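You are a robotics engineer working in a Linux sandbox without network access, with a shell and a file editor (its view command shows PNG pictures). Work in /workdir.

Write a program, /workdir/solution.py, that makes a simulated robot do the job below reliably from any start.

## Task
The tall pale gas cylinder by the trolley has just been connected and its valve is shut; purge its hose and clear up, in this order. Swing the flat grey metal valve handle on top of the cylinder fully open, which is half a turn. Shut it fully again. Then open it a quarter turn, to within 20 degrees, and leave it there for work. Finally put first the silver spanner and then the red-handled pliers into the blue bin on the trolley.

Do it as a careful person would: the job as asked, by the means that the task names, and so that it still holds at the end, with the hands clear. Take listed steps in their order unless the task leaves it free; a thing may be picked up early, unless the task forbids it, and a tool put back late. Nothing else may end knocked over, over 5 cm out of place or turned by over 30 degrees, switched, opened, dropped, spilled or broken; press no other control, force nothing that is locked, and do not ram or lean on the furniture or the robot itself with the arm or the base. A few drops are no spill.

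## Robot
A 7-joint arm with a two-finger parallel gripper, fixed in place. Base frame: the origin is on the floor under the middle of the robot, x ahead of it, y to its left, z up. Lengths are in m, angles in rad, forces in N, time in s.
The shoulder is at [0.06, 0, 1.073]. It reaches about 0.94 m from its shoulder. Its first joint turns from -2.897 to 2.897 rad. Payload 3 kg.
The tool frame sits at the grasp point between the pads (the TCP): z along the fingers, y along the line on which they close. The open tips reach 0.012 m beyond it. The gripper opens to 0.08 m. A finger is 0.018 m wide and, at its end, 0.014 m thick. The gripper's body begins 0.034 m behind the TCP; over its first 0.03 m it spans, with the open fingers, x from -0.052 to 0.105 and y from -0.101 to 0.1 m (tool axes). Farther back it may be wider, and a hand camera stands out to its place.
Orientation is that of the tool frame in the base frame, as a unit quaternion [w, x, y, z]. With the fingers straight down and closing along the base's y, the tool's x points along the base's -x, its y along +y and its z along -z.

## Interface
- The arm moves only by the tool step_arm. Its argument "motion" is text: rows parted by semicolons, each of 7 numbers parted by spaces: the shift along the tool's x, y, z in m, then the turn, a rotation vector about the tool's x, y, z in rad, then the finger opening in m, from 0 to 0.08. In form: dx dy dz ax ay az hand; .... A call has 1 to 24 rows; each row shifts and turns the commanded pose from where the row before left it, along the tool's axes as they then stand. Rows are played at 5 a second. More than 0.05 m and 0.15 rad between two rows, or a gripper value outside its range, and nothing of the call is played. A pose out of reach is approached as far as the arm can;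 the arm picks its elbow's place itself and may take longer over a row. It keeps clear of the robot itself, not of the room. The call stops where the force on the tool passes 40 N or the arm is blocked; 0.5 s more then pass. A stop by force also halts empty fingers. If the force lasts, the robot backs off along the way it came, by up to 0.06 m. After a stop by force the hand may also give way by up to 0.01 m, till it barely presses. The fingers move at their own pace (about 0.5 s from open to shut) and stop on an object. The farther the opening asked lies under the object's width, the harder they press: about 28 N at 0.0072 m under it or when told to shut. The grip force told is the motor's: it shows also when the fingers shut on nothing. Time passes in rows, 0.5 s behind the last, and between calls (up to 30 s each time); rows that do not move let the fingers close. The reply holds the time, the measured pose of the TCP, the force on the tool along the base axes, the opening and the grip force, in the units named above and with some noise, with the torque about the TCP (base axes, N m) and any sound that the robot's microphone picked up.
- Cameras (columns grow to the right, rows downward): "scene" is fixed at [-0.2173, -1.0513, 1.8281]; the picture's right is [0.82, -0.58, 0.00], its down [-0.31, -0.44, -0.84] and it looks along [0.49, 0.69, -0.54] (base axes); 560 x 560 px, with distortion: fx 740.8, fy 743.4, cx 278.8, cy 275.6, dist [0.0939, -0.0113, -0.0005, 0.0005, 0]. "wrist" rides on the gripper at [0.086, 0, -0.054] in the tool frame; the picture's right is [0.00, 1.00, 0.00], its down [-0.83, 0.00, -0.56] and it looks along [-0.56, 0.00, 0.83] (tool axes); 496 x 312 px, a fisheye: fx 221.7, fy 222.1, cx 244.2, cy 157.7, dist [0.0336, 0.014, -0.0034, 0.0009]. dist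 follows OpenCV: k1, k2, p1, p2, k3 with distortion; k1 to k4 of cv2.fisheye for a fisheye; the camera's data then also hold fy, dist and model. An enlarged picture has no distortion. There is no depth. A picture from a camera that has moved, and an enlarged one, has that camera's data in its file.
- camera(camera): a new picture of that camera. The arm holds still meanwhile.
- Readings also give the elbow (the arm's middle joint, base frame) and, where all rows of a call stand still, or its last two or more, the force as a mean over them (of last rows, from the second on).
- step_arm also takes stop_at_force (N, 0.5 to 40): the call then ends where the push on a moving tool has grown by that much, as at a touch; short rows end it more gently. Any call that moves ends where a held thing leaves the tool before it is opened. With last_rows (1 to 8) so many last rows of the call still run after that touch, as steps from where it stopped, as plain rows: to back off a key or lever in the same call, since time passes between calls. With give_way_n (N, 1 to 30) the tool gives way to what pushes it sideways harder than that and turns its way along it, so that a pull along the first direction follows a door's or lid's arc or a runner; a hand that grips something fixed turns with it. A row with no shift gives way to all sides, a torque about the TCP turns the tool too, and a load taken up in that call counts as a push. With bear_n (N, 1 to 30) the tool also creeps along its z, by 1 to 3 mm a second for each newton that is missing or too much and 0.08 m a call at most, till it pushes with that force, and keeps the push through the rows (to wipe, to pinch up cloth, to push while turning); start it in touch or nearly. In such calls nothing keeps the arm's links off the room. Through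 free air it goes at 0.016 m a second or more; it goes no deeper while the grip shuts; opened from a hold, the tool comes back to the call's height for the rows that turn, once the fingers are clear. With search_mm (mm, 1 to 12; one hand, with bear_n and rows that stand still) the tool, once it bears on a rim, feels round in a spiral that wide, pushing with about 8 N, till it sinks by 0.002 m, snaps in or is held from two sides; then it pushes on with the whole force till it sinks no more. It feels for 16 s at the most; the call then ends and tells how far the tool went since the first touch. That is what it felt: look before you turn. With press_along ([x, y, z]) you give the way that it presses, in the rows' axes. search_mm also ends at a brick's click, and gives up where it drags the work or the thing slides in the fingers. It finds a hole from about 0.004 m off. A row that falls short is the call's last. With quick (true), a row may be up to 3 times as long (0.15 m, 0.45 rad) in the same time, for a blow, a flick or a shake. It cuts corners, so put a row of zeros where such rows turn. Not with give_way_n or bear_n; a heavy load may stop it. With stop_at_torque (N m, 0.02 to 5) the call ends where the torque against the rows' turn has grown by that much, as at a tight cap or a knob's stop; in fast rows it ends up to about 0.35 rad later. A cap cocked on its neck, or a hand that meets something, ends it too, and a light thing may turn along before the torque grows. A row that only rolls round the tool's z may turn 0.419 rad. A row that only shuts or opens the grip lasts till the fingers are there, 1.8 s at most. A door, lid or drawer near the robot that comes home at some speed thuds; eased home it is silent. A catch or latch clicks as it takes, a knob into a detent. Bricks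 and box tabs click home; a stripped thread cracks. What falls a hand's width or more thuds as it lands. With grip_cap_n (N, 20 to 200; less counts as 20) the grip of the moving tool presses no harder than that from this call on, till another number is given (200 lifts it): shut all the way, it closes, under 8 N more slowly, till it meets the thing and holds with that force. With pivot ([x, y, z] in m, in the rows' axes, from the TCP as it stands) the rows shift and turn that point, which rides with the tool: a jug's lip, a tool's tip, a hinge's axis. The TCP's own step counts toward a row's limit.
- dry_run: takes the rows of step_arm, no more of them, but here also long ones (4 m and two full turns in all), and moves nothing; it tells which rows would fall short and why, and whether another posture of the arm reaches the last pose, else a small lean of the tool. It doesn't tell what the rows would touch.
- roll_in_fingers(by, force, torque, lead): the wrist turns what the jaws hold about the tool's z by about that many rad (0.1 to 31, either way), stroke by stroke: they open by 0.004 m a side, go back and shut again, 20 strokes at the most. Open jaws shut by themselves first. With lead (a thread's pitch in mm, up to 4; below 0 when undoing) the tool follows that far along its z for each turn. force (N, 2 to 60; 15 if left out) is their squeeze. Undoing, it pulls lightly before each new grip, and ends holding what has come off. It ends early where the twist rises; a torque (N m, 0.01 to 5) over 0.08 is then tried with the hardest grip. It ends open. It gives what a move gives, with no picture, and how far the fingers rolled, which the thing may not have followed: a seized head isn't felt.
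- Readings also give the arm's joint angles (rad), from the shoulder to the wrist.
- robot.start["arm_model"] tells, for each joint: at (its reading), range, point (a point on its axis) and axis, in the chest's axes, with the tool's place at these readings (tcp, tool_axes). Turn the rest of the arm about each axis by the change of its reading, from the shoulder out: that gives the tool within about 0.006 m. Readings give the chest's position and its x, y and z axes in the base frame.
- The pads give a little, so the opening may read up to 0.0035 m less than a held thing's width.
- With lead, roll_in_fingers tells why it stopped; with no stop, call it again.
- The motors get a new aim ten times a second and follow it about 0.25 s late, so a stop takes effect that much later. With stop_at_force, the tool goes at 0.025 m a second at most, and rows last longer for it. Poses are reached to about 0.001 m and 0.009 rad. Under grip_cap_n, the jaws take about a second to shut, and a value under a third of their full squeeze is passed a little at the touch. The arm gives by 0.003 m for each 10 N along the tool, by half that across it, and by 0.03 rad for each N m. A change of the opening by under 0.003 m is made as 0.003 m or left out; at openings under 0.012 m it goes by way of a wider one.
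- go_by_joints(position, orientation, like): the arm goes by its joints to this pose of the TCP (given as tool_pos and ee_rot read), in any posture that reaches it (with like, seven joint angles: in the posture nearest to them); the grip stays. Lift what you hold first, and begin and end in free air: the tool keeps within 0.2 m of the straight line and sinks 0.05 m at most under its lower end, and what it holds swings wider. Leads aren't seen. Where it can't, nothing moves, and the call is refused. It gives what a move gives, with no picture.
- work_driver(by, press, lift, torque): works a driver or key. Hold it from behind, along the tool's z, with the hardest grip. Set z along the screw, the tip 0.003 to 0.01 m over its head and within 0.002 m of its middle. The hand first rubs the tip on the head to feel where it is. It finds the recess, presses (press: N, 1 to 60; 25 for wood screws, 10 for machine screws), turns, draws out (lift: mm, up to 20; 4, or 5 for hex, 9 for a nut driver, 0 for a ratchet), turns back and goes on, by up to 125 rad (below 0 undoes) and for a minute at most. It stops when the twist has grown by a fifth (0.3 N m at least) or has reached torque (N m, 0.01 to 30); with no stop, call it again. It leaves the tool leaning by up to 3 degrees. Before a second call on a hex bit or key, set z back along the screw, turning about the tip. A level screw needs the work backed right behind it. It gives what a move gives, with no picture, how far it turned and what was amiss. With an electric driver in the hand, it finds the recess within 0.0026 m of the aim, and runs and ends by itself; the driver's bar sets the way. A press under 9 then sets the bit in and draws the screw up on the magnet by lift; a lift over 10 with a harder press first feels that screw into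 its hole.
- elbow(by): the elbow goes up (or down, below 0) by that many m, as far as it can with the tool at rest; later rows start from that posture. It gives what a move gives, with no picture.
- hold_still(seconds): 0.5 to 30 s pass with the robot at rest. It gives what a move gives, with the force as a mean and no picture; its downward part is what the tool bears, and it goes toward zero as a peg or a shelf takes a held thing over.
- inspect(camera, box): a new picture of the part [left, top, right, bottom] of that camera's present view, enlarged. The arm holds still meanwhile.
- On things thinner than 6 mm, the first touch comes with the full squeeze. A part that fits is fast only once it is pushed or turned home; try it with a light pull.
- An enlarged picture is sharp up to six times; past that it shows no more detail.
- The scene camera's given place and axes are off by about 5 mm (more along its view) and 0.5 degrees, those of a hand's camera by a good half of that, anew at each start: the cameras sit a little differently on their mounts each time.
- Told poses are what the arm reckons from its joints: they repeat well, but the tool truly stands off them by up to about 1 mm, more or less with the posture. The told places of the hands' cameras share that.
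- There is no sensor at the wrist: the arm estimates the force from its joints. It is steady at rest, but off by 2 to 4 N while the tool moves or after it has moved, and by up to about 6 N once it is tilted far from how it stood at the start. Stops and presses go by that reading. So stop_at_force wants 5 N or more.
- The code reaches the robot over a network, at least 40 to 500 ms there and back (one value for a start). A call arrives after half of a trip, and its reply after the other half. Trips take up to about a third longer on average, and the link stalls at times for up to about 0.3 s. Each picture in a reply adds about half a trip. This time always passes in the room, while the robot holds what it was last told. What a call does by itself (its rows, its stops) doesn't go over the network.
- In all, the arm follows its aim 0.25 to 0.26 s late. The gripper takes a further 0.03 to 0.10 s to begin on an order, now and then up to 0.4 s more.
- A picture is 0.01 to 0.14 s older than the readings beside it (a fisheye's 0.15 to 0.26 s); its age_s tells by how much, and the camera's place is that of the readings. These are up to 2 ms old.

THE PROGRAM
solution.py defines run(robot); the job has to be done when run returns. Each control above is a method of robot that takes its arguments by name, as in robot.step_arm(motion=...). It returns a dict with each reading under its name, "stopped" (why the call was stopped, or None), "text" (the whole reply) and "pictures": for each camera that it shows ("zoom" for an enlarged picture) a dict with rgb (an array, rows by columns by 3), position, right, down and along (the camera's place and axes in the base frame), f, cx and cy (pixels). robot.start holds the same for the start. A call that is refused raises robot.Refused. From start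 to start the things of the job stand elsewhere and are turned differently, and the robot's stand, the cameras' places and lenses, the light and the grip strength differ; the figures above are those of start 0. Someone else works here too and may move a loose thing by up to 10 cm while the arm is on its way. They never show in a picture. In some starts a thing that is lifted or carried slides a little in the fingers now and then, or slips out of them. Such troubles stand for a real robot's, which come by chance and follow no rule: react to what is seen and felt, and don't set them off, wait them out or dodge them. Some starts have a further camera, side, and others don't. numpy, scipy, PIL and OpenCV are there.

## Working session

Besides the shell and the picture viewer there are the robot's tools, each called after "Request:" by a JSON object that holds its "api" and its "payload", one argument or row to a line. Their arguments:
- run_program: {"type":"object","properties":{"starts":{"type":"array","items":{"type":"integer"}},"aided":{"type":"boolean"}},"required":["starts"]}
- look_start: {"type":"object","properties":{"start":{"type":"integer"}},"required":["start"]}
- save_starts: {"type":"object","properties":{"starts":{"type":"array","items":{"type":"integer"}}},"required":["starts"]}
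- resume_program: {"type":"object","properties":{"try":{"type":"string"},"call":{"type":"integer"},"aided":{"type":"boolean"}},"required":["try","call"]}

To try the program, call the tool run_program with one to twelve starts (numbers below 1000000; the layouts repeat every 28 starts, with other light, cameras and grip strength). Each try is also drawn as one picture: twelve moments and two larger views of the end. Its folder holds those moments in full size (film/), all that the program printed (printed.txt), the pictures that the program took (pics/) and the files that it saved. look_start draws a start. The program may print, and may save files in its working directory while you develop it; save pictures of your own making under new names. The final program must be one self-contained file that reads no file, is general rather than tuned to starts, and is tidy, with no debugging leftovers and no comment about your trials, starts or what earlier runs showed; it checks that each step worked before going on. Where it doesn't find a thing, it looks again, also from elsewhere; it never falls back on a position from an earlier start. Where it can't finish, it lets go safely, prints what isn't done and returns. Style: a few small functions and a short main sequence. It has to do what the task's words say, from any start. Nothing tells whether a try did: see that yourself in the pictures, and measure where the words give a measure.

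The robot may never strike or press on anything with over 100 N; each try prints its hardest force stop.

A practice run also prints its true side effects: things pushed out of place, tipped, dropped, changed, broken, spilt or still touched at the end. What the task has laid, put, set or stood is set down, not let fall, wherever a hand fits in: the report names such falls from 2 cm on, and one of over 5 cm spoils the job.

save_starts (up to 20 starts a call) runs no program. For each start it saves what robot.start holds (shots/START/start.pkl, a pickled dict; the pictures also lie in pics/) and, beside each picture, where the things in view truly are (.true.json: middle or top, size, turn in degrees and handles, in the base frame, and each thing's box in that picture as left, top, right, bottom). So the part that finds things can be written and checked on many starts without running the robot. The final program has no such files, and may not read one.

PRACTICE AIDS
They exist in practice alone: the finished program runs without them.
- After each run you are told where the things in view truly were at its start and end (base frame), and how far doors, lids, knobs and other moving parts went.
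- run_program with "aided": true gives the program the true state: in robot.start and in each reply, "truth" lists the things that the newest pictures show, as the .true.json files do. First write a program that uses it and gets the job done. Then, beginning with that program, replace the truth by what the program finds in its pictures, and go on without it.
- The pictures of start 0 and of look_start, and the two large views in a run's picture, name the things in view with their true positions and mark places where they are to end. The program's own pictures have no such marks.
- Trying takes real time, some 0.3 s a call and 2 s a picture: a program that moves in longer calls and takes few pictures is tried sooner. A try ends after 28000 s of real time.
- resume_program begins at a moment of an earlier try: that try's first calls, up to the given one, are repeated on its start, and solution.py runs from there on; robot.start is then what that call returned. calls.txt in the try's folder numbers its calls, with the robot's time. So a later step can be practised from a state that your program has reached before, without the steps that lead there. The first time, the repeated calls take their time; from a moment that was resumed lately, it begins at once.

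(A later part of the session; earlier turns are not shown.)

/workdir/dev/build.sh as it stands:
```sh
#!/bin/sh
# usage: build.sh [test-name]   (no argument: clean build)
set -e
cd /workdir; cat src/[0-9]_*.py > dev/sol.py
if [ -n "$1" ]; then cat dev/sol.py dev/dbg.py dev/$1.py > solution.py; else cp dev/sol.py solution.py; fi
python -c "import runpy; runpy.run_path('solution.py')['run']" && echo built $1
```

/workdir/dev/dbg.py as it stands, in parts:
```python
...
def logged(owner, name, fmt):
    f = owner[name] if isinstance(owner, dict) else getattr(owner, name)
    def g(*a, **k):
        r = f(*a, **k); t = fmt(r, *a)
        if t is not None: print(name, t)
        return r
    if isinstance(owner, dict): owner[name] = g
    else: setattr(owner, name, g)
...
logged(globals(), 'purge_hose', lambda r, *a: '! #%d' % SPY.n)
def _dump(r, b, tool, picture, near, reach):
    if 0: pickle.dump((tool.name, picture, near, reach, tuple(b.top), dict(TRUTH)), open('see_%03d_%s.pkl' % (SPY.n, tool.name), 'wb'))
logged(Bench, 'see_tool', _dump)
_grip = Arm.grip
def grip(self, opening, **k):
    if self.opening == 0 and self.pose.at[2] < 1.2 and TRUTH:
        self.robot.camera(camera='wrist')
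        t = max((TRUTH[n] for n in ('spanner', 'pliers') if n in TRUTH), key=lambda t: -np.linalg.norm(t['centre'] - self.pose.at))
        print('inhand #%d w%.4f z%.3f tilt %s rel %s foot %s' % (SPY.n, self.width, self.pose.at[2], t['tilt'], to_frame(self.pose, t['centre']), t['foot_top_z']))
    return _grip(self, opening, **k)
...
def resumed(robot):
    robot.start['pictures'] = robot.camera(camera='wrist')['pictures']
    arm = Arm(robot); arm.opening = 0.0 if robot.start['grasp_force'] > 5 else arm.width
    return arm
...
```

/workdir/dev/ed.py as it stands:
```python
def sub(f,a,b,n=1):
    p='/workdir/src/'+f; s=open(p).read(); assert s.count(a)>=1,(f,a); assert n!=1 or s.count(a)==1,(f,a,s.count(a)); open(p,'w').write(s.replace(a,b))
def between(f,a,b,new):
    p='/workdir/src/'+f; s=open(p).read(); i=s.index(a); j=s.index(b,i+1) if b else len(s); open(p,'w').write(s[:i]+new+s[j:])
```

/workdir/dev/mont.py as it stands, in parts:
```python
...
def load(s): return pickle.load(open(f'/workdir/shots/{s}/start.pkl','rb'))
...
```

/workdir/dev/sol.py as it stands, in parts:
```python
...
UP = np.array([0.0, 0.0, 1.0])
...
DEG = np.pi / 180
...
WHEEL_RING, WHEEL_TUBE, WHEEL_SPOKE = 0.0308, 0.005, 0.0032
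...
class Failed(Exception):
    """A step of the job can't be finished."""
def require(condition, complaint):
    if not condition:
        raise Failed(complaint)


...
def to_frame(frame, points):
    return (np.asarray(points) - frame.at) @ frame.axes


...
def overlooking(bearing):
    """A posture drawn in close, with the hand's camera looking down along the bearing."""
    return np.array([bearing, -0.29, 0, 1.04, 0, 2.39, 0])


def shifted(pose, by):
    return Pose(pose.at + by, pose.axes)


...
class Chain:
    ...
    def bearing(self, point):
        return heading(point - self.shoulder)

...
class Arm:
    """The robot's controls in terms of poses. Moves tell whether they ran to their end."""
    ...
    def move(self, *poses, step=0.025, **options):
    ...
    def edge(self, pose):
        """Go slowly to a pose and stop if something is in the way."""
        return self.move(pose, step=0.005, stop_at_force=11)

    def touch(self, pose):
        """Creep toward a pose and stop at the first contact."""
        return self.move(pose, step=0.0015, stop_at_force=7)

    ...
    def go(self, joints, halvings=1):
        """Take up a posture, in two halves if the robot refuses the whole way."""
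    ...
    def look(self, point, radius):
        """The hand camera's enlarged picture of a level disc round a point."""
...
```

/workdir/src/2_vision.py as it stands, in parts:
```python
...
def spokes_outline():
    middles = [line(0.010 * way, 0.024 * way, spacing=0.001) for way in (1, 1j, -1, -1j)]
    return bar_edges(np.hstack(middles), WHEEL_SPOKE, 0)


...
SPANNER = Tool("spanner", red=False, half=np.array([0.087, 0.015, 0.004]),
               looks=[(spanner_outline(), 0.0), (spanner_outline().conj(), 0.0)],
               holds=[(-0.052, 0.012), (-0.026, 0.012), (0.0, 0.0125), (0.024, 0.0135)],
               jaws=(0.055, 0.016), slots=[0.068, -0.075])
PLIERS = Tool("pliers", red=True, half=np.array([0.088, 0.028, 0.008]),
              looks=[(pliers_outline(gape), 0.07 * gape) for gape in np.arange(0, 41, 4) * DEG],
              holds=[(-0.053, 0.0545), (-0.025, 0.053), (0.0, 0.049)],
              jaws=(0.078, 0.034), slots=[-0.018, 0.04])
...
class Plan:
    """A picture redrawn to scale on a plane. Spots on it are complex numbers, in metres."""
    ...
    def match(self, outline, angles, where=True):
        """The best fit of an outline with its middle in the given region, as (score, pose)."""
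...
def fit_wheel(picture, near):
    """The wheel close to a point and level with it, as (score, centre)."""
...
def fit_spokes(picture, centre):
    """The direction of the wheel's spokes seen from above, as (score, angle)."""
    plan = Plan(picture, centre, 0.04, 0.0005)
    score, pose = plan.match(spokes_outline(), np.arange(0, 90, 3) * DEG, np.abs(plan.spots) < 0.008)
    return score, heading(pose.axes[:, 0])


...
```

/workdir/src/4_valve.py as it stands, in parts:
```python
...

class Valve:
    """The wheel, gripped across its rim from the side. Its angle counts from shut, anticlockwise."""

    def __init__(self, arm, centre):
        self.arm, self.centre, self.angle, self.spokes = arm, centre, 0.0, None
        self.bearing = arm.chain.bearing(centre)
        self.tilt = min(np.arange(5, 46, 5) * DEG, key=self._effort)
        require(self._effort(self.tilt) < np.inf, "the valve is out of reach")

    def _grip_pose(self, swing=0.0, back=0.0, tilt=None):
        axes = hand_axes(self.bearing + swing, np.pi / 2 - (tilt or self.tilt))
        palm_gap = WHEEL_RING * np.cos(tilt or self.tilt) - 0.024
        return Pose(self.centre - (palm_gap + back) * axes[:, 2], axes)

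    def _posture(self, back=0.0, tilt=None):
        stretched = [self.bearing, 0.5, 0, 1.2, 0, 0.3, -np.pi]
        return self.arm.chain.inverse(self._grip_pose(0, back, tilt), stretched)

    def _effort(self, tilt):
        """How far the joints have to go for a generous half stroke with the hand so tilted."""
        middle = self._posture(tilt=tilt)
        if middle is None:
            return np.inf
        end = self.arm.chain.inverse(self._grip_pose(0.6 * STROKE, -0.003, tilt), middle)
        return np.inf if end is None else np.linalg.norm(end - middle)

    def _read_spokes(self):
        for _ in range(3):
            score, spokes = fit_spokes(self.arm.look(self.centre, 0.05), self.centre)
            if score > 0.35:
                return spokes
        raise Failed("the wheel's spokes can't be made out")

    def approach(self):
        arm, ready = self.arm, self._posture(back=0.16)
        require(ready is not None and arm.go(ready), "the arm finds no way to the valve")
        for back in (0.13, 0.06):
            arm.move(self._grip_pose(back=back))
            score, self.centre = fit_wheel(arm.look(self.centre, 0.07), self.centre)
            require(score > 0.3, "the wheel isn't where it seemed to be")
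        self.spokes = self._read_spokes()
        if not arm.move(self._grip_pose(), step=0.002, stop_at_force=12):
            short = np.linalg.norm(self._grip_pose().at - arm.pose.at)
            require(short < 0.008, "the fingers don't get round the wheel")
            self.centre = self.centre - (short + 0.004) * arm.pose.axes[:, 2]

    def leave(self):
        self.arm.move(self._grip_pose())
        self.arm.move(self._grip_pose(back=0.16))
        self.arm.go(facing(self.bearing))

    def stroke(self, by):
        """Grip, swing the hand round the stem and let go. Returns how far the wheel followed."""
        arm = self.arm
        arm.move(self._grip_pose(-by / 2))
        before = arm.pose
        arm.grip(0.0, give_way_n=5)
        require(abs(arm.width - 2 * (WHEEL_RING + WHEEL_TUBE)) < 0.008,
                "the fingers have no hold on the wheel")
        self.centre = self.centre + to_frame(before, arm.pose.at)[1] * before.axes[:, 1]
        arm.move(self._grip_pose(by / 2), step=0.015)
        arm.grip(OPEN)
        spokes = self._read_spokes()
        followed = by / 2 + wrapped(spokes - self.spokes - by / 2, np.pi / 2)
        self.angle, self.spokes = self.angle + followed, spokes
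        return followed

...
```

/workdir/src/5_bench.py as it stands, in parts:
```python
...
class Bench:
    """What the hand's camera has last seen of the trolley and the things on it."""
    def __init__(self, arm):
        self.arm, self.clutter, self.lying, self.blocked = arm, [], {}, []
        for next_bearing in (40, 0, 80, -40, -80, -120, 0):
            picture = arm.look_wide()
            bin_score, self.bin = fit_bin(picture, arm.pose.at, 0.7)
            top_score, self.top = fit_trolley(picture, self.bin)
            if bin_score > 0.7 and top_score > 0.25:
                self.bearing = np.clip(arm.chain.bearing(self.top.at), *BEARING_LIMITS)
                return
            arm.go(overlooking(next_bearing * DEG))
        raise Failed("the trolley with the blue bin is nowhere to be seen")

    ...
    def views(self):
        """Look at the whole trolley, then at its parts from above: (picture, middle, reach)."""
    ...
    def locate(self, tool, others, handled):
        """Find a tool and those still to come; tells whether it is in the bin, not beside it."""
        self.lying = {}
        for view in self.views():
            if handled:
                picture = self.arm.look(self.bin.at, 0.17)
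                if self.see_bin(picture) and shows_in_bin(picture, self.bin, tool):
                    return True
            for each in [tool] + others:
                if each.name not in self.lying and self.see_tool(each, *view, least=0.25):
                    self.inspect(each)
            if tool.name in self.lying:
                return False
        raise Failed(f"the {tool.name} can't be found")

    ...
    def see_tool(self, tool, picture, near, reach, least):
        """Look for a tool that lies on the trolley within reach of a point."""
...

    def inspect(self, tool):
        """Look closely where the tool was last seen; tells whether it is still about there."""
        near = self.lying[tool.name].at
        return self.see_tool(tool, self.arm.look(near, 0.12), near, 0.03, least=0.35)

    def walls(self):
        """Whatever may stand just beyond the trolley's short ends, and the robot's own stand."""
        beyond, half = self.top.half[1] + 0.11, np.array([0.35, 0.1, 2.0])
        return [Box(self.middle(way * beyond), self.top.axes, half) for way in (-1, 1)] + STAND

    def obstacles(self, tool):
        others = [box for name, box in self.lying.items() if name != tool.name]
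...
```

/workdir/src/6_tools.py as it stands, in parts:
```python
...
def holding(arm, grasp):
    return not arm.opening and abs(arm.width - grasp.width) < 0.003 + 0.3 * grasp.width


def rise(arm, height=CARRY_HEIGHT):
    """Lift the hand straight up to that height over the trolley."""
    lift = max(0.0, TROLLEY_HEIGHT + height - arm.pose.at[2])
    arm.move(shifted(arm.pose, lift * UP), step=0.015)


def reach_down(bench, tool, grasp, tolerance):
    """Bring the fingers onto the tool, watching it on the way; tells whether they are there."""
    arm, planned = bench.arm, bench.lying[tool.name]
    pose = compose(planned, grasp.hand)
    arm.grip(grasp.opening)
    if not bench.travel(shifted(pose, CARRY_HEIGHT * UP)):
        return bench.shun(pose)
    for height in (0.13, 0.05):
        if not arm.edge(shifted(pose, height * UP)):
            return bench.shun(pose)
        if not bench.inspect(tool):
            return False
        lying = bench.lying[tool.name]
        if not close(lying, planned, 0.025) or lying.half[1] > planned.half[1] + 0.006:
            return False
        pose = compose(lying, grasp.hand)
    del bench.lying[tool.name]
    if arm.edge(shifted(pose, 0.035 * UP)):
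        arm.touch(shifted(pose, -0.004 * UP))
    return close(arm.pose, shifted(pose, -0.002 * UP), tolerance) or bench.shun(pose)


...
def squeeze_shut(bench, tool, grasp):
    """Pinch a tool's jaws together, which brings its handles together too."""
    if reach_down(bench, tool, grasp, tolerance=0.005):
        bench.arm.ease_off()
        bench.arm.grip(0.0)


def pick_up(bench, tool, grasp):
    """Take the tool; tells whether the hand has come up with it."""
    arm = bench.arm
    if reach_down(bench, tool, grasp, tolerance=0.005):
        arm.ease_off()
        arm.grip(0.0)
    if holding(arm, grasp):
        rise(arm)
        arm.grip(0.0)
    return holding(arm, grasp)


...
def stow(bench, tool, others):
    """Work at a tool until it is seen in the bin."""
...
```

```bash
cd /workdir; ls runs | tail -20; cat runs/029_start74/log.txt | head -30; cat dev/q1.py dev/lg.py dev/rp.py dev/o1.py dev/o3.py; grep -h "fit_wheel" runs/02[689]_*/log.txt | head -60
```

```text
026_start70
027_start10
028_start71
028_start72
028_start73
028_start74
028_start75
028_start76
028_start77
028_start78
028_start79
028_start81
028_start82
028_start83
029_start71
029_start72
029_start73
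029_start74
029_start75
029_start76
fit_bin #2 0.95 [0.281 0.377 0.911] y-155 true [0.285, 0.383, 0.911] y-155.0 t0 [0.849, 0.974]
fit_wheel 0.64 [ 0.714 -0.416  1.391]
fit_wheel 0.67 [ 0.708 -0.416  1.391]
fit_wheel 0.65 [ 0.708 -0.416  1.391]
fit_spokes 0.66
stop 18 stopped in row 6: the force on the tool changed by as much as was aske [0.705, -0.4152, 1.3933] [-1.2, -7.4, 1.0]
fit_spokes 0.67
stroke #24 29 26.8 26.8
fit_spokes 0.30
fit_spokes 0.30
fit_spokes 0.31
Not done: purging the hose, putting the spanner away, putting the pliers away (the wheel's spokes can't be made out).
import pickle,sys,numpy as np
run=sys.argv[1]; a,b=map(int,sys.argv[2:4])
for n,k,r in pickle.load(open(f'/workdir/runs/{run}/log.pkl','rb')):
    if a<=n<=b and 'tool_pos' in r: print(n,k[:4],r['t'],r['tool_pos'],r['wrist_force'],r['wrist_torque'],r['grip_width'],r['grasp_force'],(r.get('stopped') or '')[:250])
from rp import *
import sol,pickle,re,time; from sol import *
np.set_printoptions(precision=3,suppress=True,linewidth=200)
def shots(run):
    L=pickle.load(open(f'/workdir/runs/{run}/log.pkl','rb'))
    P=iter([p for p in pics(run) if not p['name'].startswith('000')]); T={}
    for n,k,r in L:
        for t in r.get('truth',[]): T[t['name']]=t
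        if 'tool_pos' in r:
            hand=Pose(np.array(r['tool_pos']),Rotation.from_quat(np.roll(r['ee_rot'],-1)).as_matrix()); w=r['grip_width']; shut=r['grasp_force']>5
        if k in('inspect','camera'):
            p=next(P)
            if k=='inspect': p=without_hand(p,hand,w,shut)
            yield n,p,hand,w,dict(T)
import json,glob,cv2,numpy as np,sys
sys.path.insert(0,'/workdir/dev')
from mont import *
def pic(f):
    d=json.load(open(f[:-4]+'.json')); d['rgb']=cv2.imread(f)[...,::-1].copy(); d['name']=f.split('/')[-1][:-4]; d['position']=np.array(d['position']); return d
def pics(run): return [pic(f) for f in sorted(glob.glob(f'/workdir/runs/{run}/pics/*.png'))]
def sheet(P,cols,w=400,out='/workdir/dev/m.png'):
    save(out,montage([cv2.resize(p['rgb'],None,fx=w/max(p['rgb'].shape),fy=w/max(p['rgb'].shape),interpolation=cv2.INTER_AREA) for p in P],cols,[p['name'] for p in P]))
if __name__=='__main__':
    P=pics(sys.argv[1]); print([p['name'] for p in P])
    sheet(eval('P['+sys.argv[2]+']'),int(sys.argv[3]),int(sys.argv[4]) if len(sys.argv)>4 else 400)
from lg import *
ims=[];lab=[]
for n,p,hand,w,T in shots('029_start73'):
    if n in (367,371,378,382,389,335):
        t=T['spanner']
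        pl=Plan(p,[*t['centre'][:2],.853],.12,.0004,turn(UP,t['yaw']*DEG)); im=pl.rgb.astype(np.uint8)[200:400].copy()
        ims.append(im);lab.append(n)
save('m.png',montage(ims,2,lab))
from lg import *
run=sys.argv[1]; txt=open(f'/workdir/runs/{run}/log.txt').read()
want={int(m[0]):(float(m[1]),np.array(m[2].split(),float)) for m in re.findall(r'fit_tool #(\d+) pliers ([\d.]+) \[([^\]]*)\]',txt)}
for n,p,hand,w,T in shots(run):
    if n in want and n<int(sys.argv[2]):
        t0=time.time(); pl=Plan(p,want[n][1],.13,.0008); s,b=fit_tool(pl,PLIERS,np.abs(pl.spots)<.03)
        print(n,want[n][0],'%.2f'%s,b.at,'%.0f gape %.0f'%(heading(b.axes[:,0])/DEG,(b.half[1]-.028)/.07/DEG),T['pliers']['yaw'],'%.1fs'%(time.time()-t0))
fit_wheel 0.61 [ 0.637 -0.493  1.391]
fit_wheel 0.67 [ 0.633 -0.493  1.391]
fit_wheel 0.65 [ 0.634 -0.493  1.391]
fit_wheel 0.61 [ 0.152 -0.745  1.391]
fit_wheel 0.68 [ 0.152 -0.747  1.391]
fit_wheel 0.66 [ 0.153 -0.747  1.391]
fit_wheel 0.60 [ 0.529 -0.385  1.391]
fit_wheel 0.67 [ 0.53  -0.382  1.391]
fit_wheel 0.65 [ 0.529 -0.382  1.391]
fit_wheel 0.65 [0.892 0.249 1.391]
fit_wheel 0.60 [0.894 0.25  1.391]
fit_wheel 0.62 [0.895 0.25  1.391]
fit_wheel 0.63 [ 0.706 -0.429  1.391]
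fit_wheel 0.66 [ 0.704 -0.424  1.391]
fit_wheel 0.64 [ 0.704 -0.424  1.391]
fit_wheel 0.64 [ 0.147 -0.841  1.391]
fit_wheel 0.62 [ 0.151 -0.842  1.391]
fit_wheel 0.66 [ 0.151 -0.844  1.391]
fit_wheel 0.57 [ 0.636 -0.415  1.391]
fit_wheel 0.66 [ 0.633 -0.416  1.391]
fit_wheel 0.64 [ 0.633 -0.416  1.391]
fit_wheel 0.60 [ 0.637 -0.424  1.391]
fit_wheel 0.66 [ 0.633 -0.423  1.391]
fit_wheel 0.63 [ 0.633 -0.423  1.391]
fit_wheel 0.63 [ 0.67  -0.454  1.391]
fit_wheel 0.66 [ 0.667 -0.455  1.391]
fit_wheel 0.64 [ 0.667 -0.455  1.391]
fit_wheel 0.62 [ 0.698 -0.421  1.391]
fit_wheel 0.63 [ 0.702 -0.422  1.391]
fit_wheel 0.63 [ 0.702 -0.421  1.391]
fit_wheel 0.64 [ 0.674 -0.455  1.391]
fit_wheel 0.67 [ 0.668 -0.453  1.391]
fit_wheel 0.63 [ 0.667 -0.453  1.391]
fit_wheel 0.61 [ 0.603 -0.464  1.391]
fit_wheel 0.58 [ 0.601 -0.459  1.391]
fit_wheel 0.59 [ 0.597 -0.458  1.391]
fit_wheel 0.61 [ 0.63  -0.421  1.391]
fit_wheel 0.67 [ 0.631 -0.418  1.391]
fit_wheel 0.59 [ 0.629 -0.42   1.391]
fit_wheel 0.65 [ 0.709 -0.425  1.391]
fit_wheel 0.63 [ 0.705 -0.421  1.391]
fit_wheel 0.62 [ 0.705 -0.421  1.391]
fit_wheel 0.67 [ 0.681 -0.458  1.391]
fit_wheel 0.64 [ 0.674 -0.454  1.391]
fit_wheel 0.63 [ 0.674 -0.455  1.391]
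fit_wheel 0.64 [ 0.714 -0.416  1.391]
fit_wheel 0.67 [ 0.708 -0.416  1.391]
fit_wheel 0.65 [ 0.708 -0.416  1.391]
fit_wheel 0.65 [ 0.712 -0.424  1.391]
fit_wheel 0.64 [ 0.705 -0.424  1.391]
fit_wheel 0.60 [ 0.704 -0.424  1.391]
fit_wheel 0.62 [ 0.667 -0.455  1.391]
fit_wheel 0.65 [ 0.668 -0.456  1.391]
fit_wheel 0.59 [ 0.666 -0.457  1.391]
fit_wheel 0.62 [ 0.668 -0.456  1.391]
fit_wheel 0.66 [ 0.667 -0.455  1.391]
fit_wheel 0.63 [ 0.666 -0.455  1.391]
fit_wheel 0.66 [ 0.094 -0.847  1.391]
fit_wheel 0.59 [ 0.096 -0.847  1.391]
fit_wheel 0.64 [ 0.096 -0.847  1.391]
```

```bash
cd /workdir/dev; python q1.py 029_start74 8 34; cat > v2.py <<'E'
import pickle,glob,re,numpy as np
np.set_printoptions(precision=4,suppress=True,linewidth=200)
for d in sorted(glob.glob('/workdir/runs/02[689]_*')):
    L=pickle.load(open(d+'/log.pkl','rb')); T={}
    for n,k,r in L:
        for t in r.get('truth',[]): T.setdefault(t['name'],t)
    txt=open(d+'/log.txt').read()
    W=[np.array(m.split(),float) for m in re.findall(r'fit_wheel [\d.]+ \[([^\]]*)\]',txt)]
    if d.endswith('74') and '029' in d: print({k:v for k,v in T.items() if 'cyl' in k or 'valve' in k or 'wheel' in k})
    ws=[r['grip_width'] for n,k,r in L if r.get('grasp_force',0)>5 and r['tool_pos'][2]>1.3]
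    print(d[-11:],W[-1],min(ws),max(ws),len(ws),re.findall(r'^stop.? (\d+)',txt,re.M)[:2])
E
python v2.py
```

```text
8 go_b 12.9 [0.6196, -0.3562, 1.5037] [1.3, -1.3, 2.1] [0.09, 0.25, -0.02] 0.08 0.1 
9 step 14.1 [0.6388, -0.3679, 1.4807] [0.9, -3.4, 2.2] [0.22, 0.06, 0.05] 0.08 0.0 
10 hold 15.2 [0.6389, -0.368, 1.4804] [1.6, -2.8, 2.0] [0.18, 0.12, 0.05] 0.08 0.0 
12 step 16.8 [0.6737, -0.3938, 1.4321] [1.1, -4.4, 0.7] [0.31, -0.02, 0.28] 0.08 0.1 
13 hold 18.0 [0.6736, -0.3936, 1.4324] [0.7, -4.4, 1.2] [0.33, -0.01, 0.3] 0.08 0.1 
15 hold 19.3 [0.6736, -0.3936, 1.4323] [0.6, -4.3, 1.2] [0.33, -0.01, 0.3] 0.08 0.0 
17 step 25.0 [0.699, -0.412, 1.4016] [-2.8, -4.0, 5.0] [-0.05, 0.32, -0.05] 0.08 0.0 
18 step 26.9 [0.705, -0.4152, 1.3933] [-1.2, -7.4, 1.0] [0.11, 0.09, 0.26] 0.08 0.1 stopped in row 6: the force on the tool changed by as much as was asked; the commanded pose now lies on the row's line, as far along as the tool got
19 step 28.3 [0.7036, -0.413, 1.3964] [-2.5, -6.7, -2.9] [0.06, -0.13, -0.08] 0.08 0.7 
20 step 30.1 [0.6996, -0.4165, 1.397] [-3.0, -4.5, 0.3] [0.12, 0.06, -0.24] 0.0692 27.5 
21 step 33.0 [0.6973, -0.4183, 1.3971] [-3.6, -11.8, 0.2] [-0.05, 0.24, -0.12] 0.0685 25.8 
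22 step 36.0 [0.6973, -0.4184, 1.3971] [0.6, -3.5, 0.1] [0.29, 0.17, 0.08] 0.08 0.0 
23 hold 37.1 [0.6973, -0.4184, 1.3971] [0.6, -3.5, 0.1] [0.29, 0.17, 0.08] 0.08 0.1 
25 step 39.3 [0.7015, -0.4127, 1.3968] [0.7, -2.7, 0.6] [0.13, -0.08, 0.16] 0.08 0.2 
26 step 41.1 [0.6987, -0.4154, 1.3966] [-4.7, -4.6, 1.8] [0.1, -0.08, -0.03] 0.0713 28.4 
27 step 44.0 [0.697, -0.4184, 1.3967] [-4.7, -3.9, 0.8] [0.33, -0.01, -0.22] 0.0713 27.8 
28 step 46.2 [0.697, -0.4184, 1.3967] [0.8, -2.0, 1.0] [0.15, 0.06, 0.01] 0.08 0.0 
29 hold 47.4 [0.697, -0.4184, 1.3967] [0.8, -2.0, 1.0] [0.15, 0.06, 0.0] 0.08 0.1 
31 hold 48.8 [0.697, -0.4184, 1.3967] [0.8, -2.0, 1.0] [0.14, 0.06, 0.01] 0.08 0.1 
33 hold 50.2 [0.697, -0.4184, 1.3967] [0.8, -2.0, 0.9] [0.14, 0.06, 0.01] 0.08 0.0 
026_start10 [ 0.634 -0.493  1.391] 0.0687 0.072 40 ['224', '249']
026_start56 [ 0.153 -0.747  1.391] 0.0685 0.0717 40 ['161']
026_start58 [ 0.529 -0.382  1.391] 0.0683 0.0717 42 ['231', '318']
026_start60 [0.895 0.25  1.391] 0.0686 0.0718 42 ['190', '229']
026_start61 [ 0.704 -0.424  1.391] 0.0685 0.072 40 ['161', '204']
026_start62 [ 0.151 -0.844  1.391] 0.0684 0.072 44 ['180', '207']
026_start63 [ 0.633 -0.416  1.391] 0.0685 0.0718 44 ['173', '216']
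026_start64 [ 0.633 -0.423  1.391] 0.0684 0.0718 42 ['192', '196']
026_start67 [ 0.667 -0.455  1.391] 0.0684 0.0719 42 ['167', '210']
026_start68 [ 0.702 -0.421  1.391] 0.0685 0.0719 44 ['173', '298']
026_start69 [ 0.667 -0.453  1.391] 0.0685 0.0719 42 ['185', '212']
026_start70 [ 0.597 -0.458  1.391] 0.0688 0.0719 40 ['204', '247']
028_start71 [ 0.629 -0.42   1.391] 0.0684 0.072 44 []
028_start72 [ 0.705 -0.421  1.391] 0.0685 0.0719 40 []
028_start73 [ 0.674 -0.455  1.391] 0.0684 0.0718 46 []
028_start74 [ 0.708 -0.416  1.391] 0.0685 0.072 42 []
028_start75 [ 0.704 -0.424  1.391] 0.0685 0.0719 48 []
028_start76 [ 0.666 -0.457  1.391] 0.0686 0.0717 42 []
028_start77 [ 0.666 -0.455  1.391] 0.0686 0.072 42 []
028_start78 [ 0.096 -0.847  1.391] 0.0685 0.0718 42 ['18']
028_start79 [ 0.526 -0.458  1.391] 0.0684 0.072 40 []
028_start81 [0.846 0.2   1.391] 0.0685 0.0719 40 []
028_start82 [ 0.703 -0.418  1.391] 0.0685 0.0719 44 []
028_start83 [ 0.104 -0.843  1.391] 0.0685 0.072 42 []
029_start71 [ 0.629 -0.419  1.391] 0.0684 0.072 44 ['256']
029_start72 [ 0.705 -0.421  1.391] 0.0685 0.0719 42 ['167', '210']
029_start73 [ 0.674 -0.455  1.391] 0.0684 0.0722 48 ['194', '253']
{'gas cylinder valve': {'name': 'gas cylinder valve', 'centre': [0.703, -0.42, 1.391], 'handles': [[0.703, -0.42, 1.392]], 'moves': 'turns', 'axis': [0.0, 0.0, 1.0], 'pivot': [0.703, -0.42, 1.39], 'now': 0.0, 'shut_open': [0.0, 180.0]}}
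029_start74 [ 0.708 -0.416  1.391] 0.0685 0.0713 4 ['18']
029_start75 [ 0.704 -0.424  1.391] 0.0685 0.0719 46 ['228']
029_start76 [ 0.666 -0.457  1.391] 0.0686 0.0717 44 ['173', '185']
```

```bash
cd /workdir; grep -n "" runs/029_start73/log.txt | sed -n '/#3[45][0-9]/,$p' | cut -c1-170 | head -60; cat dev/mont.py
```

```text
132:fit_tool #344 spanner 0.66 [0.246 0.436 0.853] y135 h0.015 true [0.237, 0.436, 0.853] y136.0 t1 [0.847, 0.858]
133:fit_tool #347 spanner 0.55 [0.242 0.44  0.853] y135 h0.015 true [0.237, 0.436, 0.853] y136.0 t1 [0.847, 0.858]
134:inhand #359 w0.0000 z1.040 tilt 83 rel [0.127 0.025 0.14 ] foot [0.847, 0.905]
135:stop! 360 stopped in row 1: the held thing left the tool; the commanded pose is  [0.2793, 0.4031, 1.0396] [0.2, -0.8, -0.7]
136:pick_up ! #361 spanner (-0.052 180 -12) False w0.0000
137:inhand #362 w0.0000 z1.040 tilt 90 rel [0.139 0.028 0.153] foot [0.843, 0.879]
138:fit_bin #367 0.93 [0.479 0.481 0.911] y-4 true [0.477, 0.496, 0.911] y-3.0 t0 [0.849, 0.974]
139:find_clutter [array([0.726, 0.307, 0.883])]
140:fit_bin #369 0.93 [0.479 0.481 0.911] y-4 true [0.477, 0.496, 0.911] y-3.0 t0 [0.849, 0.974]
141:shows_in_bin ! #369 False
142:fit_tool #369 spanner 0.32 [0.335 0.289 0.853] y112 h0.015 true [0.334, 0.311, 0.861] y109.0 t90 [0.843, 0.879]
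143:fit_tool #371 spanner 0.27 [0.336 0.299 0.853] y108 h0.015 true [0.334, 0.311, 0.861] y109.0 t90 [0.843, 0.879]
144:fit_tool #371 pliers 0.68 [0.46  0.127 0.857] y-59 h0.028 true [0.451, 0.136, 0.857] y-60.0 t1 [0.847, 0.866]
145:fit_tool #373 pliers 0.66 [0.46  0.128 0.857] y-59 h0.028 true [0.451, 0.136, 0.857] y-60.0 t1 [0.847, 0.866]
146:fit_bin #380 0.97 [0.475 0.502 0.911] y-3 true [0.477, 0.496, 0.911] y-3.0 t0 [0.849, 0.974]
147:shows_in_bin ! #380 False
148:fit_tool #380 spanner 0.35 [0.333 0.317 0.853] y110 h0.015 true [0.334, 0.311, 0.861] y109.0 t90 [0.843, 0.879]
149:fit_tool #382 spanner 0.39 [0.333 0.318 0.853] y110 h0.015 true [0.334, 0.311, 0.861] y109.0 t90 [0.843, 0.879]
150:fit_tool #389 spanner 0.34 [0.337 0.302 0.853] y112 h0.015 true [0.334, 0.311, 0.861] y109.0 t90 [0.843, 0.879]
151:pick_up ! #389 spanner (-0.052 180 -12) False w0.0340
152:fit_bin #393 0.93 [0.48  0.481 0.911] y-5 true [0.477, 0.496, 0.911] y-3.0 t0 [0.849, 0.974]
153:find_clutter [array([0.726, 0.304, 0.883])]
154:fit_bin #395 0.93 [0.479 0.481 0.911] y-5 true [0.477, 0.496, 0.911] y-3.0 t0 [0.849, 0.974]
155:shows_in_bin ! #395 False
156:fit_tool #395 spanner 0.31 [0.336 0.276 0.853] y109 h0.015 true [0.334, 0.311, 0.861] y109.0 t90 [0.843, 0.879]
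157:fit_tool #397 spanner 0.27 [0.335 0.299 0.853] y109 h0.015 true [0.334, 0.311, 0.861] y109.0 t90 [0.843, 0.879]
158:fit_tool #397 pliers 0.69 [0.461 0.127 0.857] y-59 h0.028 true [0.451, 0.136, 0.857] y-60.0 t1 [0.847, 0.866]
159:fit_tool #399 pliers 0.65 [0.46  0.128 0.857] y-59 h0.028 true [0.451, 0.136, 0.857] y-60.0 t1 [0.847, 0.866]
160:fit_bin #406 0.96 [0.475 0.502 0.911] y-3 true [0.477, 0.496, 0.911] y-3.0 t0 [0.849, 0.974]
161:shows_in_bin ! #406 False
162:fit_tool #406 spanner 0.39 [0.333 0.316 0.853] y110 h0.015 true [0.334, 0.311, 0.861] y109.0 t90 [0.843, 0.879]
163:fit_tool #408 spanner 0.39 [0.333 0.319 0.853] y110 h0.015 true [0.334, 0.311, 0.861] y109.0 t90 [0.843, 0.879]
164:fit_tool #415 spanner 0.33 [0.337 0.302 0.853] y112 h0.015 true [0.334, 0.311, 0.861] y109.0 t90 [0.843, 0.879]
165:pick_up ! #415 spanner (-0.052 180 -12) False w0.0340
166:fit_bin #419 0.93 [0.478 0.48  0.911] y-4 true [0.477, 0.496, 0.911] y-3.0 t0 [0.849, 0.974]
167:find_clutter [array([0.726, 0.303, 0.883])]
168:fit_bin #421 0.93 [0.478 0.481 0.911] y-4 true [0.477, 0.496, 0.911] y-3.0 t0 [0.849, 0.974]
169:shows_in_bin ! #421 False
170:fit_tool #421 spanner 0.32 [0.336 0.275 0.853] y109 h0.015 true [0.334, 0.311, 0.861] y109.0 t90 [0.843, 0.879]
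171:fit_tool #423 spanner 0.27 [0.334 0.302 0.853] y109 h0.015 true [0.334, 0.311, 0.861] y109.0 t90 [0.843, 0.879]
172:fit_tool #423 pliers 0.69 [0.46  0.127 0.857] y-59 h0.028 true [0.451, 0.136, 0.857] y-60.0 t1 [0.847, 0.866]
173:fit_tool #425 pliers 0.66 [0.46  0.128 0.857] y-59 h0.028 true [0.451, 0.136, 0.857] y-60.0 t1 [0.847, 0.866]
174:fit_bin #432 0.97 [0.475 0.502 0.911] y-3 true [0.477, 0.496, 0.911] y-3.0 t0 [0.849, 0.974]
175:shows_in_bin ! #432 False
176:fit_tool #432 spanner 0.41 [0.333 0.317 0.853] y109 h0.015 true [0.334, 0.311, 0.861] y109.0 t90 [0.843, 0.879]
177:fit_tool #434 spanner 0.39 [0.333 0.318 0.853] y110 h0.015 true [0.334, 0.311, 0.861] y109.0 t90 [0.843, 0.879]
178:fit_tool #441 spanner 0.34 [0.337 0.302 0.853] y112 h0.015 true [0.334, 0.311, 0.861] y109.0 t90 [0.843, 0.879]
179:pick_up ! #441 spanner (-0.052 180 -12) False w0.0340
180:fit_bin #445 0.93 [0.478 0.48  0.911] y-4 true [0.477, 0.496, 0.911] y-3.0 t0 [0.849, 0.974]
181:find_clutter [array([0.726, 0.303, 0.883])]
182:fit_bin #447 0.93 [0.478 0.481 0.911] y-4 true [0.477, 0.496, 0.911] y-3.0 t0 [0.849, 0.974]
183:shows_in_bin ! #447 False
184:fit_tool #447 spanner 0.31 [0.446 0.151 0.853] y122 h0.015 true [0.334, 0.311, 0.861] y109.0 t90 [0.843, 0.879]
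185:fit_tool #449 spanner 0.22 [0.452 0.14  0.853] y-61 h0.015 true [0.334, 0.311, 0.861] y109.0 t90 [0.843, 0.879]
186:fit_tool #449 pliers 0.69 [0.461 0.127 0.857] y-59 h0.028 true [0.451, 0.136, 0.857] y-60.0 t1 [0.847, 0.866]
187:fit_tool #451 pliers 0.66 [0.46  0.129 0.857] y-59 h0.028 true [0.451, 0.136, 0.857] y-60.0 t1 [0.847, 0.866]
188:fit_bin #458 0.96 [0.475 0.502 0.911] y-3 true [0.477, 0.496, 0.911] y-3.0 t0 [0.849, 0.974]
189:shows_in_bin ! #458 False
190:fit_tool #458 spanner 0.42 [0.332 0.318 0.853] y109 h0.015 true [0.334, 0.311, 0.861] y109.0 t90 [0.843, 0.879]
191:fit_tool #460 spanner 0.39 [0.332 0.319 0.853] y110 h0.015 true [0.334, 0.311, 0.861] y109.0 t90 [0.843, 0.879]
import pickle, cv2, numpy as np, json, sys, os
def load(s): return pickle.load(open(f'/workdir/shots/{s}/start.pkl','rb'))
def truth(s):
    T={}
    for c in ('scene','wrist','side'):
        p=f'/workdir/shots/{s}/pics/000_{c}.true.json'
        if os.path.exists(p):
            for t in json.load(open(p))['things']:
                T.setdefault(t['name'],t).setdefault('cams',[]).append(c)
    return T
def montage(ims,cols,labels=None):
    h=max(i.shape[0] for i in ims); w=max(i.shape[1] for i in ims)
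    rows=(len(ims)+cols-1)//cols
    M=np.zeros((rows*h,cols*w,3),np.uint8)
    for k,i in enumerate(ims):
        if i.ndim==2: i=np.dstack([i]*3)
        i=np.ascontiguousarray(i).copy()
        if labels: 
            cv2.putText(i,str(labels[k]),(4,18),0,0.6,(0,0,0),3); cv2.putText(i,str(labels[k]),(4,18),0,0.6,(255,255,0),1)
        M[k//cols*h:k//cols*h+i.shape[0],k%cols*w:k%cols*w+i.shape[1]]=i
    return M
def save(n,im): cv2.imwrite(n,im[...,::-1])
if __name__=='__main__':
    for s in range(40):
        d=load(s);T=truth(s)
        print(s,'tool',d['tool_pos'],'chest',d['chest position'],'scene',d['pictures']['scene']['position'], 'side',d['pictures'].get('side',{}).get('position'))
        for n,t in T.items(): print('    ',n,t['centre'],t.get('size'),t.get('yaw'),t.get('foot_top_z'),t.get('shut_open'),t.get('axis'),t['cams'])
    for a in range(0,28,12):
        ss=list(range(a,min(a+12,36)))
        save(f'dev/scene{a}.png',montage([load(s)['pictures']['scene']['rgb'] for s in ss],4,ss))
```

```bash
cd /workdir/dev; cp -r ../src src_bak3; cat > e1.py <<'E'
from ed import *
sub('2_vision.py','''    plan = Plan(picture, centre, 0.04, 0.0005)
    score, pose = plan.match(spokes_outline(), np.arange(0, 90, 3) * DEG, np.abs(plan.spots) < 0.008)
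''','''    plan = Plan(picture, centre, 0.045, 0.0005)
    hub = np.abs(plan.spots) < 0.012
    score, pose = plan.match(spokes_outline(), np.arange(0, 90, 3) * DEG, hub)
''')
between('4_valve.py','class Valve:','    def _grip_pose','''class Valve:
    """The wheel, gripped across its rim from the side.

    Its centre is kept both as seen and as felt. Its angle counts from shut, anticlockwise.
    """

    def __init__(self, arm, centre):
        self.arm, self.seen, self.centre, self.angle, self.spokes = arm, centre, centre, 0.0, None
        self.bearing = arm.chain.bearing(centre)
        self.tilt = min(np.arange(5, 46, 5) * DEG, key=self._effort)
        require(self._effort(self.tilt) < np.inf, "the valve is out of reach")

''')
between('4_valve.py','    def _read_spokes','    def leave','''    def _read_spokes(self):
        """The spokes' direction, looked at from farther back if it isn't plain from here."""
        arm, here = self.arm, self.arm.pose
        for back in (0.0, 0.03, 0.06):
            if back:
                arm.move(shifted(here, -back * here.axes[:, 2]))
            score, spokes = fit_spokes(arm.look(self.seen, 0.055), self.seen)
            if back:
                arm.edge(here)
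            if score > 0.35:
                return spokes
        raise Failed("the wheel's spokes can't be made out")

    def _straddle(self):
        """Bring the open fingers round the rim, a little to either side if one lands on it."""
        arm, (_, sideways, forward) = self.arm, self._grip_pose().axes.T
        for aside in (0.0, 0.005, -0.005, 0.01, -0.01):
            self.centre = self.seen + aside * sideways
            arm.move(self._grip_pose(back=0.05))
            if arm.move(self._grip_pose(), step=0.002, stop_at_force=12):
                return
            short = (self._grip_pose().at - arm.pose.at) @ forward
            if short < 0.006:
                self.centre = self.centre - (short + 0.003) * forward
                return
            arm.move(self._grip_pose(back=0.05))
        raise Failed("the fingers don't get round the wheel")

    def approach(self):
        arm, ready = self.arm, self._posture(back=0.16)
        require(ready is not None and arm.go(ready), "the arm finds no way to the valve")
        for back in (0.13, 0.06):
            arm.move(self._grip_pose(back=back))
            score, centre = fit_wheel(arm.look(self.seen, 0.07), self.seen)
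            if score > 0.3:
                self.seen = self.centre = centre
        self.spokes = self._read_spokes()
        self._straddle()

''')
sub('4_valve.py','''        require(abs(arm.width - 2 * (WHEEL_RING + WHEEL_TUBE)) < 0.008,
                "the fingers have no hold on the wheel")
        self.centre = self.centre + to_frame(before, arm.pose.at)[1] * before.axes[:, 1]
        arm.move(self._grip_pose(by / 2), step=0.015)
''','''        self.centre = self.centre + to_frame(before, arm.pose.at)[1] * before.axes[:, 1]
        if abs(arm.width - 2 * (WHEEL_RING + WHEEL_TUBE)) < 0.007:
            arm.move(self._grip_pose(by / 2), step=0.015)
''')
sub('5_bench.py','self.arm, self.clutter, self.lying, self.blocked = arm, [], {}, []','self.arm, self.clutter, self.lying, self.blocked, self.misses = arm, [], {}, [], 0')
sub('5_bench.py','''        for view in self.views():
''','''        for view in (view for _ in range(3) for view in self.views()):
''')
between('5_bench.py','    def inspect','    def walls','''    def inspect(self, tool):
        """Look closely where the tool was last seen; tells whether it is still about there.

        A tool that doesn't lie flat fits its outline badly, so each miss lowers the bar.
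        """
        near, least = self.lying[tool.name].at, max(0.22, 0.38 - 0.03 * self.misses)
        found = self.see_tool(tool, self.arm.look(near, 0.12), near, 0.03, least)
        self.misses += not found
        return found

''')
sub('6_tools.py','''    del bench.lying[tool.name]
''','''    del bench.lying[tool.name]
    bench.misses = 0
''')
sub('6_tools.py','''def pick_up(bench, tool, grasp):''','''def topple(arm):
    """Push over a flat tool that stands on its edge between the fingers."""
    arm.grip(0.02)
    arm.move(shifted(arm.pose, 0.011 * UP))
    arm.touch(shifted(arm.pose, 0.02 * arm.pose.axes[:, 1]))


def pick_up(bench, tool, grasp):''')
sub('6_tools.py','''        arm.grip(0.0)
    if holding(arm, grasp):
        rise(arm)
''','''        arm.grip(0.0)
        if arm.width < 0.006:
            topple(arm)
    if holding(arm, grasp):
        rise(arm)
''')
E
python e1.py; cat > t5.py <<'E'
@debug
def run(robot):
    arm = resumed(robot); rise(arm); arm.go(overlooking(.7)); bench = Bench(arm)
    try: stow(bench, SPANNER, [PLIERS]); stow(bench, PLIERS, [])
    except Failed as e: print('Not done', e)
E
cat >> dbg.py <<'E'
logged(globals(), 'topple', lambda r, a: '! #%d' % SPY.n)
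E
./build.sh t5; cd ..; python - <<'E'
import re,glob,numpy as np
S={'spanner':[],'pliers':[]};F={'spanner':[],'pliers':[]}
for f in glob.glob('runs/02[5-9]*/log.txt'):
    for m in re.findall(r'fit_tool #(\d+) (\w+) ([\d.]+) \[([^\]]*)\].*?true \[([^\]]*)\] y\S+ t(\d+)',open(f).read()):
        e=np.linalg.norm(np.array(m[3].split(),float)-np.array(m[4].split(','),float))
        if int(m[5])<20: (S if e<.03 else F)[m[1]].append(float(m[2]))
for k in S: print(k,sorted(S[k])[:25],len(S[k]),sorted(F[k]))
E
```

```text
built t5
spanner [0.35, 0.35, 0.35, 0.36, 0.36, 0.37, 0.38, 0.39, 0.4, 0.4, 0.41, 0.41, 0.41, 0.42, 0.42, 0.42, 0.43, 0.43, 0.43, 0.43, 0.44, 0.44, 0.44, 0.45, 0.45] 193 [0.07]
pliers [0.35, 0.36, 0.37, 0.37, 0.37, 0.37, 0.38, 0.38, 0.39, 0.39, 0.39, 0.39, 0.4, 0.4, 0.4, 0.43, 0.43, 0.43, 0.43, 0.44, 0.44, 0.44, 0.44, 0.44, 0.44] 326 [0.23]
```

Request:
{"api": "resume_program", "payload": {
  "try": "029_start73",
  "call": 364,
  "aided": true
}}

```text
start 73: the program ran to its end; ended at 700 s after 10 calls; force stops 0; side effects: spanner was dropped, not set down; spanner was let fall 13 cm into its place; picture: runs/030_start73/film.png
truly, at the start (base frame, m): gas cylinder valve middle [0.668, -0.456, 1.391], turned to 0.0 degrees (shut 0.0, open 180.0); spanner middle [0.687, 0.159, 0.853], turned -65.0 degrees; parts bin middle [0.477, 0.496, 0.911], turned -3.0 degrees; pliers middle [0.451, 0.136, 0.857], turned -60.0 degrees
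truly, at the end (base frame, m): gas cylinder valve middle [0.668, -0.456, 1.391], turned to 89.0 degrees (shut 0.0, open 180.0); spanner middle [0.334, 0.311, 0.861], turned 109.0 degrees; parts bin middle [0.477, 0.496, 0.911], turned -3.0 degrees; pliers middle [0.451, 0.136, 0.857], turned -60.0 degrees
truly, parts that move: gas cylinder valve turns from 0 (shut) to 180 (open) degrees: 0 at the start, 0 to 180 on the way, 89 at the end
!CRASH ^^^^^^^^^^^^^^^^^   File "solution.py", line 751, in locate     self.inspect(each)     ~~~~~~~~~~~~^^^^^^   File "solution.py", line 780, in inspect     found = self.see_tool(tool, self.arm.look(near, 0.12), near, 0.03, least)   File "solution.py", line 1158, in g     r = f(*a, **k); t = fmt(r, *a)                         ~~~^^^^^^^ TypeError: _dump() takes 6 positional arguments but 7 were given
```

```bash
cd /workdir/dev; python - <<'E'
from ed import *
sub('5_bench.py','0.38 - 0.03 * self.misses','0.35 - 0.03 * self.misses')
s=open('dbg.py').read()
i=s.index('def _dump'); j=s.index('_grip = Arm.grip')
s=s[:i]+"logged(Bench, 'inspect', lambda r, b, t: None if r else '! #%d miss %s' % (SPY.n, t.name))\n"+s[j:]
open('dbg.py','w').write(s)
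E
./build.sh t5; cd ..; grep -E "fit_tool #[0-9]+ \w+ 0\.3" runs/02[5-9]*/log.txt | grep -v start73 | cut -c1-150
```

```text
built t5
runs/025_start21/log.txt:fit_tool #133 pliers 0.38 [0.554 0.125 0.857] y-18 true [0.562, 0.099, 0.857] y-13.0 t1 [0.847, 0.866]
runs/026_start10/log.txt:fit_tool #211 pliers 0.37 [0.45  0.09  0.857] y12 true [0.463, 0.067, 0.857] y38.0 t1 [0.847, 0.866]
runs/026_start10/log.txt:fit_tool #218 pliers 0.37 [0.45  0.09  0.857] y13 true [0.463, 0.067, 0.857] y38.0 t1 [0.847, 0.866]
runs/026_start10/log.txt:fit_tool #221 pliers 0.35 [0.446 0.089 0.857] y13 true [0.463, 0.067, 0.857] y38.0 t1 [0.847, 0.866]
runs/026_start10/log.txt:fit_tool #284 pliers 0.39 [0.464 0.062 0.857] y26 true [0.463, 0.051, 0.857] y27.0 t1 [0.847, 0.866]
runs/026_start10/log.txt:fit_tool #312 pliers 0.39 [0.461 0.07  0.857] y14 true [0.463, 0.051, 0.857] y27.0 t1 [0.847, 0.866]
runs/026_start10/log.txt:fit_tool #315 pliers 0.37 [0.467 0.063 0.857] y26 true [0.463, 0.051, 0.857] y27.0 t1 [0.847, 0.866]
runs/026_start10/log.txt:fit_tool #332 pliers 0.38 [0.461 0.07  0.857] y14 true [0.463, 0.051, 0.857] y27.0 t1 [0.847, 0.866]
runs/026_start10/log.txt:fit_tool #335 pliers 0.36 [0.467 0.063 0.857] y26 true [0.463, 0.051, 0.857] y27.0 t1 [0.847, 0.866]
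runs/026_start10/log.txt:fit_tool #352 pliers 0.39 [0.463 0.062 0.857] y28 true [0.463, 0.051, 0.857] y27.0 t1 [0.847, 0.866]
runs/026_start10/log.txt:fit_tool #408 pliers 0.39 [0.461 0.069 0.857] y14 true [0.463, 0.051, 0.857] y27.0 t1 [0.847, 0.866]
runs/026_start10/log.txt:fit_tool #411 pliers 0.37 [0.467 0.063 0.857] y26 true [0.463, 0.051, 0.857] y27.0 t1 [0.847, 0.866]
runs/026_start58/log.txt:fit_tool #249 spanner 0.35 [0.07  0.519 0.853] y31 true [0.069, 0.524, 0.853] y32.0 t1 [0.847, 0.858]
runs/026_start68/log.txt:fit_tool #158 spanner 0.39 [0.564 0.047 0.853] y152 true [0.566, 0.044, 0.853] y152.0 t1 [0.847, 0.858]
runs/026_start68/log.txt:fit_tool #209 spanner 0.35 [0.548 0.417 0.853] y1 true [0.54, 0.418, 0.853] y1.0 t1 [0.847, 0.858]
runs/026_start68/log.txt:fit_tool #229 spanner 0.36 [0.53  0.417 0.853] y178 true [0.54, 0.418, 0.853] y1.0 t1 [0.847, 0.858]
runs/026_start68/log.txt:fit_tool #248 spanner 0.36 [0.549 0.417 0.853] y1 true [0.54, 0.418, 0.853] y1.0 t1 [0.847, 0.858]
runs/026_start69/log.txt:fit_tool #229 spanner 0.38 [0.416 0.498 0.853] y32 true [0.413, 0.499, 0.853] y33.0 t1 [0.847, 0.858]
runs/028_start83/log.txt:fit_tool #150 spanner 0.35 [ 0.607 -0.422  0.853] y-113 h0.015 true [0.605, -0.424, 0.853] y-111.0 t1 [0.847, 0.858]
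```

Request:
{"api": "resume_program", "payload": {
  "try": "029_start73",
  "call": 364,
  "aided": true
}}

```text
start 73: the program ran to its end; ended at 1511 s after 399 calls; force stops 1, the hardest at 40 N; side effects: pliers on the floor; pliers was dropped, not set down; picture: runs/031_start73/film.png
truly, at the start (base frame, m): gas cylinder valve middle [0.668, -0.456, 1.391], turned to 0.0 degrees (shut 0.0, open 180.0); spanner middle [0.687, 0.159, 0.853], turned -65.0 degrees; parts bin middle [0.477, 0.496, 0.911], turned -3.0 degrees; pliers middle [0.451, 0.136, 0.857], turned -60.0 degrees
truly, at the end (base frame, m): gas cylinder valve middle [0.668, -0.456, 1.391], turned to 89.0 degrees (shut 0.0, open 180.0); spanner middle [0.468, 0.568, 0.914], turned 177.0 degrees; parts bin middle [0.466, 0.498, 0.911], turned 0.0 degrees; pliers middle [0.125, 0.234, 0.036], turned 18.0 degrees; tape measure middle [0.719, 0.323, 0.882], turned 135.0 degrees
truly, parts that move: gas cylinder valve turns from 0 (shut) to 180 (open) degrees: 0 at the start, 0 to 89 on the way, 89 at the end
inspect ! #10 miss spanner; inspect ! #29 miss spanner; pick_up ! #29 spanner (-0.052 180 -12) False w0.0340; shows_in_bin ! #35 False; inspect ! #37 miss spanner; shows_in_bin ! #46 False; topple ! #68; pick_up ! #68 spanner (-0.052 180 -12) False w0.0200; shows_in_bin ! #74 False; inspect ! #76 miss spanner; shows_in_bin ! #85 False; inspect ! #97 miss spanner; pick_up ! #97 spanner (-0.052 180 -12) False w0.0340; shows_in_bin ! #103 False; inspect ! #105 miss spanner; shows_in_bin ! #114 False; topple ! #136; pick_up ! #136 spanner (-0.052 180 -12) False w0.0200; shows_in_bin ! #142 False; inspect ! #144 miss spanner; shows_in_bin ! #153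 False; inspect ! #155 miss spanner; shows_in_bin ! #162 False; inspect ! #164 miss spanner; shows_in_bin ! #171 False; inspect ! #173 miss spanner; shows_in_bin ! #178 False; inspect ! #187 miss spanner; pick_up ! #187 spanner (-0.052 180 0) False w0.0340; shows_in_bin ! #193 False; stop! 214 stopped in row 1: the force on the tool passed its limit at 40 N (the  [0.3363, 0.2435, 0.8625] [-0.2, -1.4, -0.1]; pick_up ! #218 spanner (-0.052 180 -12) True w0.0089; lower_into_bin ! #229 (-1, 0.068) True z0.961 w0.0089; shows_in_bin ! #237 True; stop! 261 stopped in row 11: the held thing left the tool; the commanded pose is [0.4254, 0.1849, 1.0209] [-0.4, 0.5, -0.9]; pick_up ! #263 pliers (-0.053 180 -12) False w0.0000; shows_in_bin ! #271 False; squeeze_shut ! #289 (0.078 180 0) w0.0244; shows_in_bin ! #297 False; stop! 316 stopped in row 11: the held thing left the tool; the commanded pose is [0.3363, 0.2547, 1.0097] [-1.1, -2.2, -1.5]; pick_up ! #318 pliers (-0.053 180 -12) False w0.0000; shows_in_bin ! #326 False; shows_in_bin ! #333 False; shows_in_bin ! #340 False; shows_in_bin ! #347 False; shows_in_bin ! #352 False; shows_in_bin ! #359 False; shows_in_bin ! #366 False; shows_in_bin ! #373 False; shows_in_bin ! #378 False; shows_in_bin ! #385 False; shows_in_bin ! #392 False; shows_in_bin ! #399 False; Not done the pliers can't be found
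```

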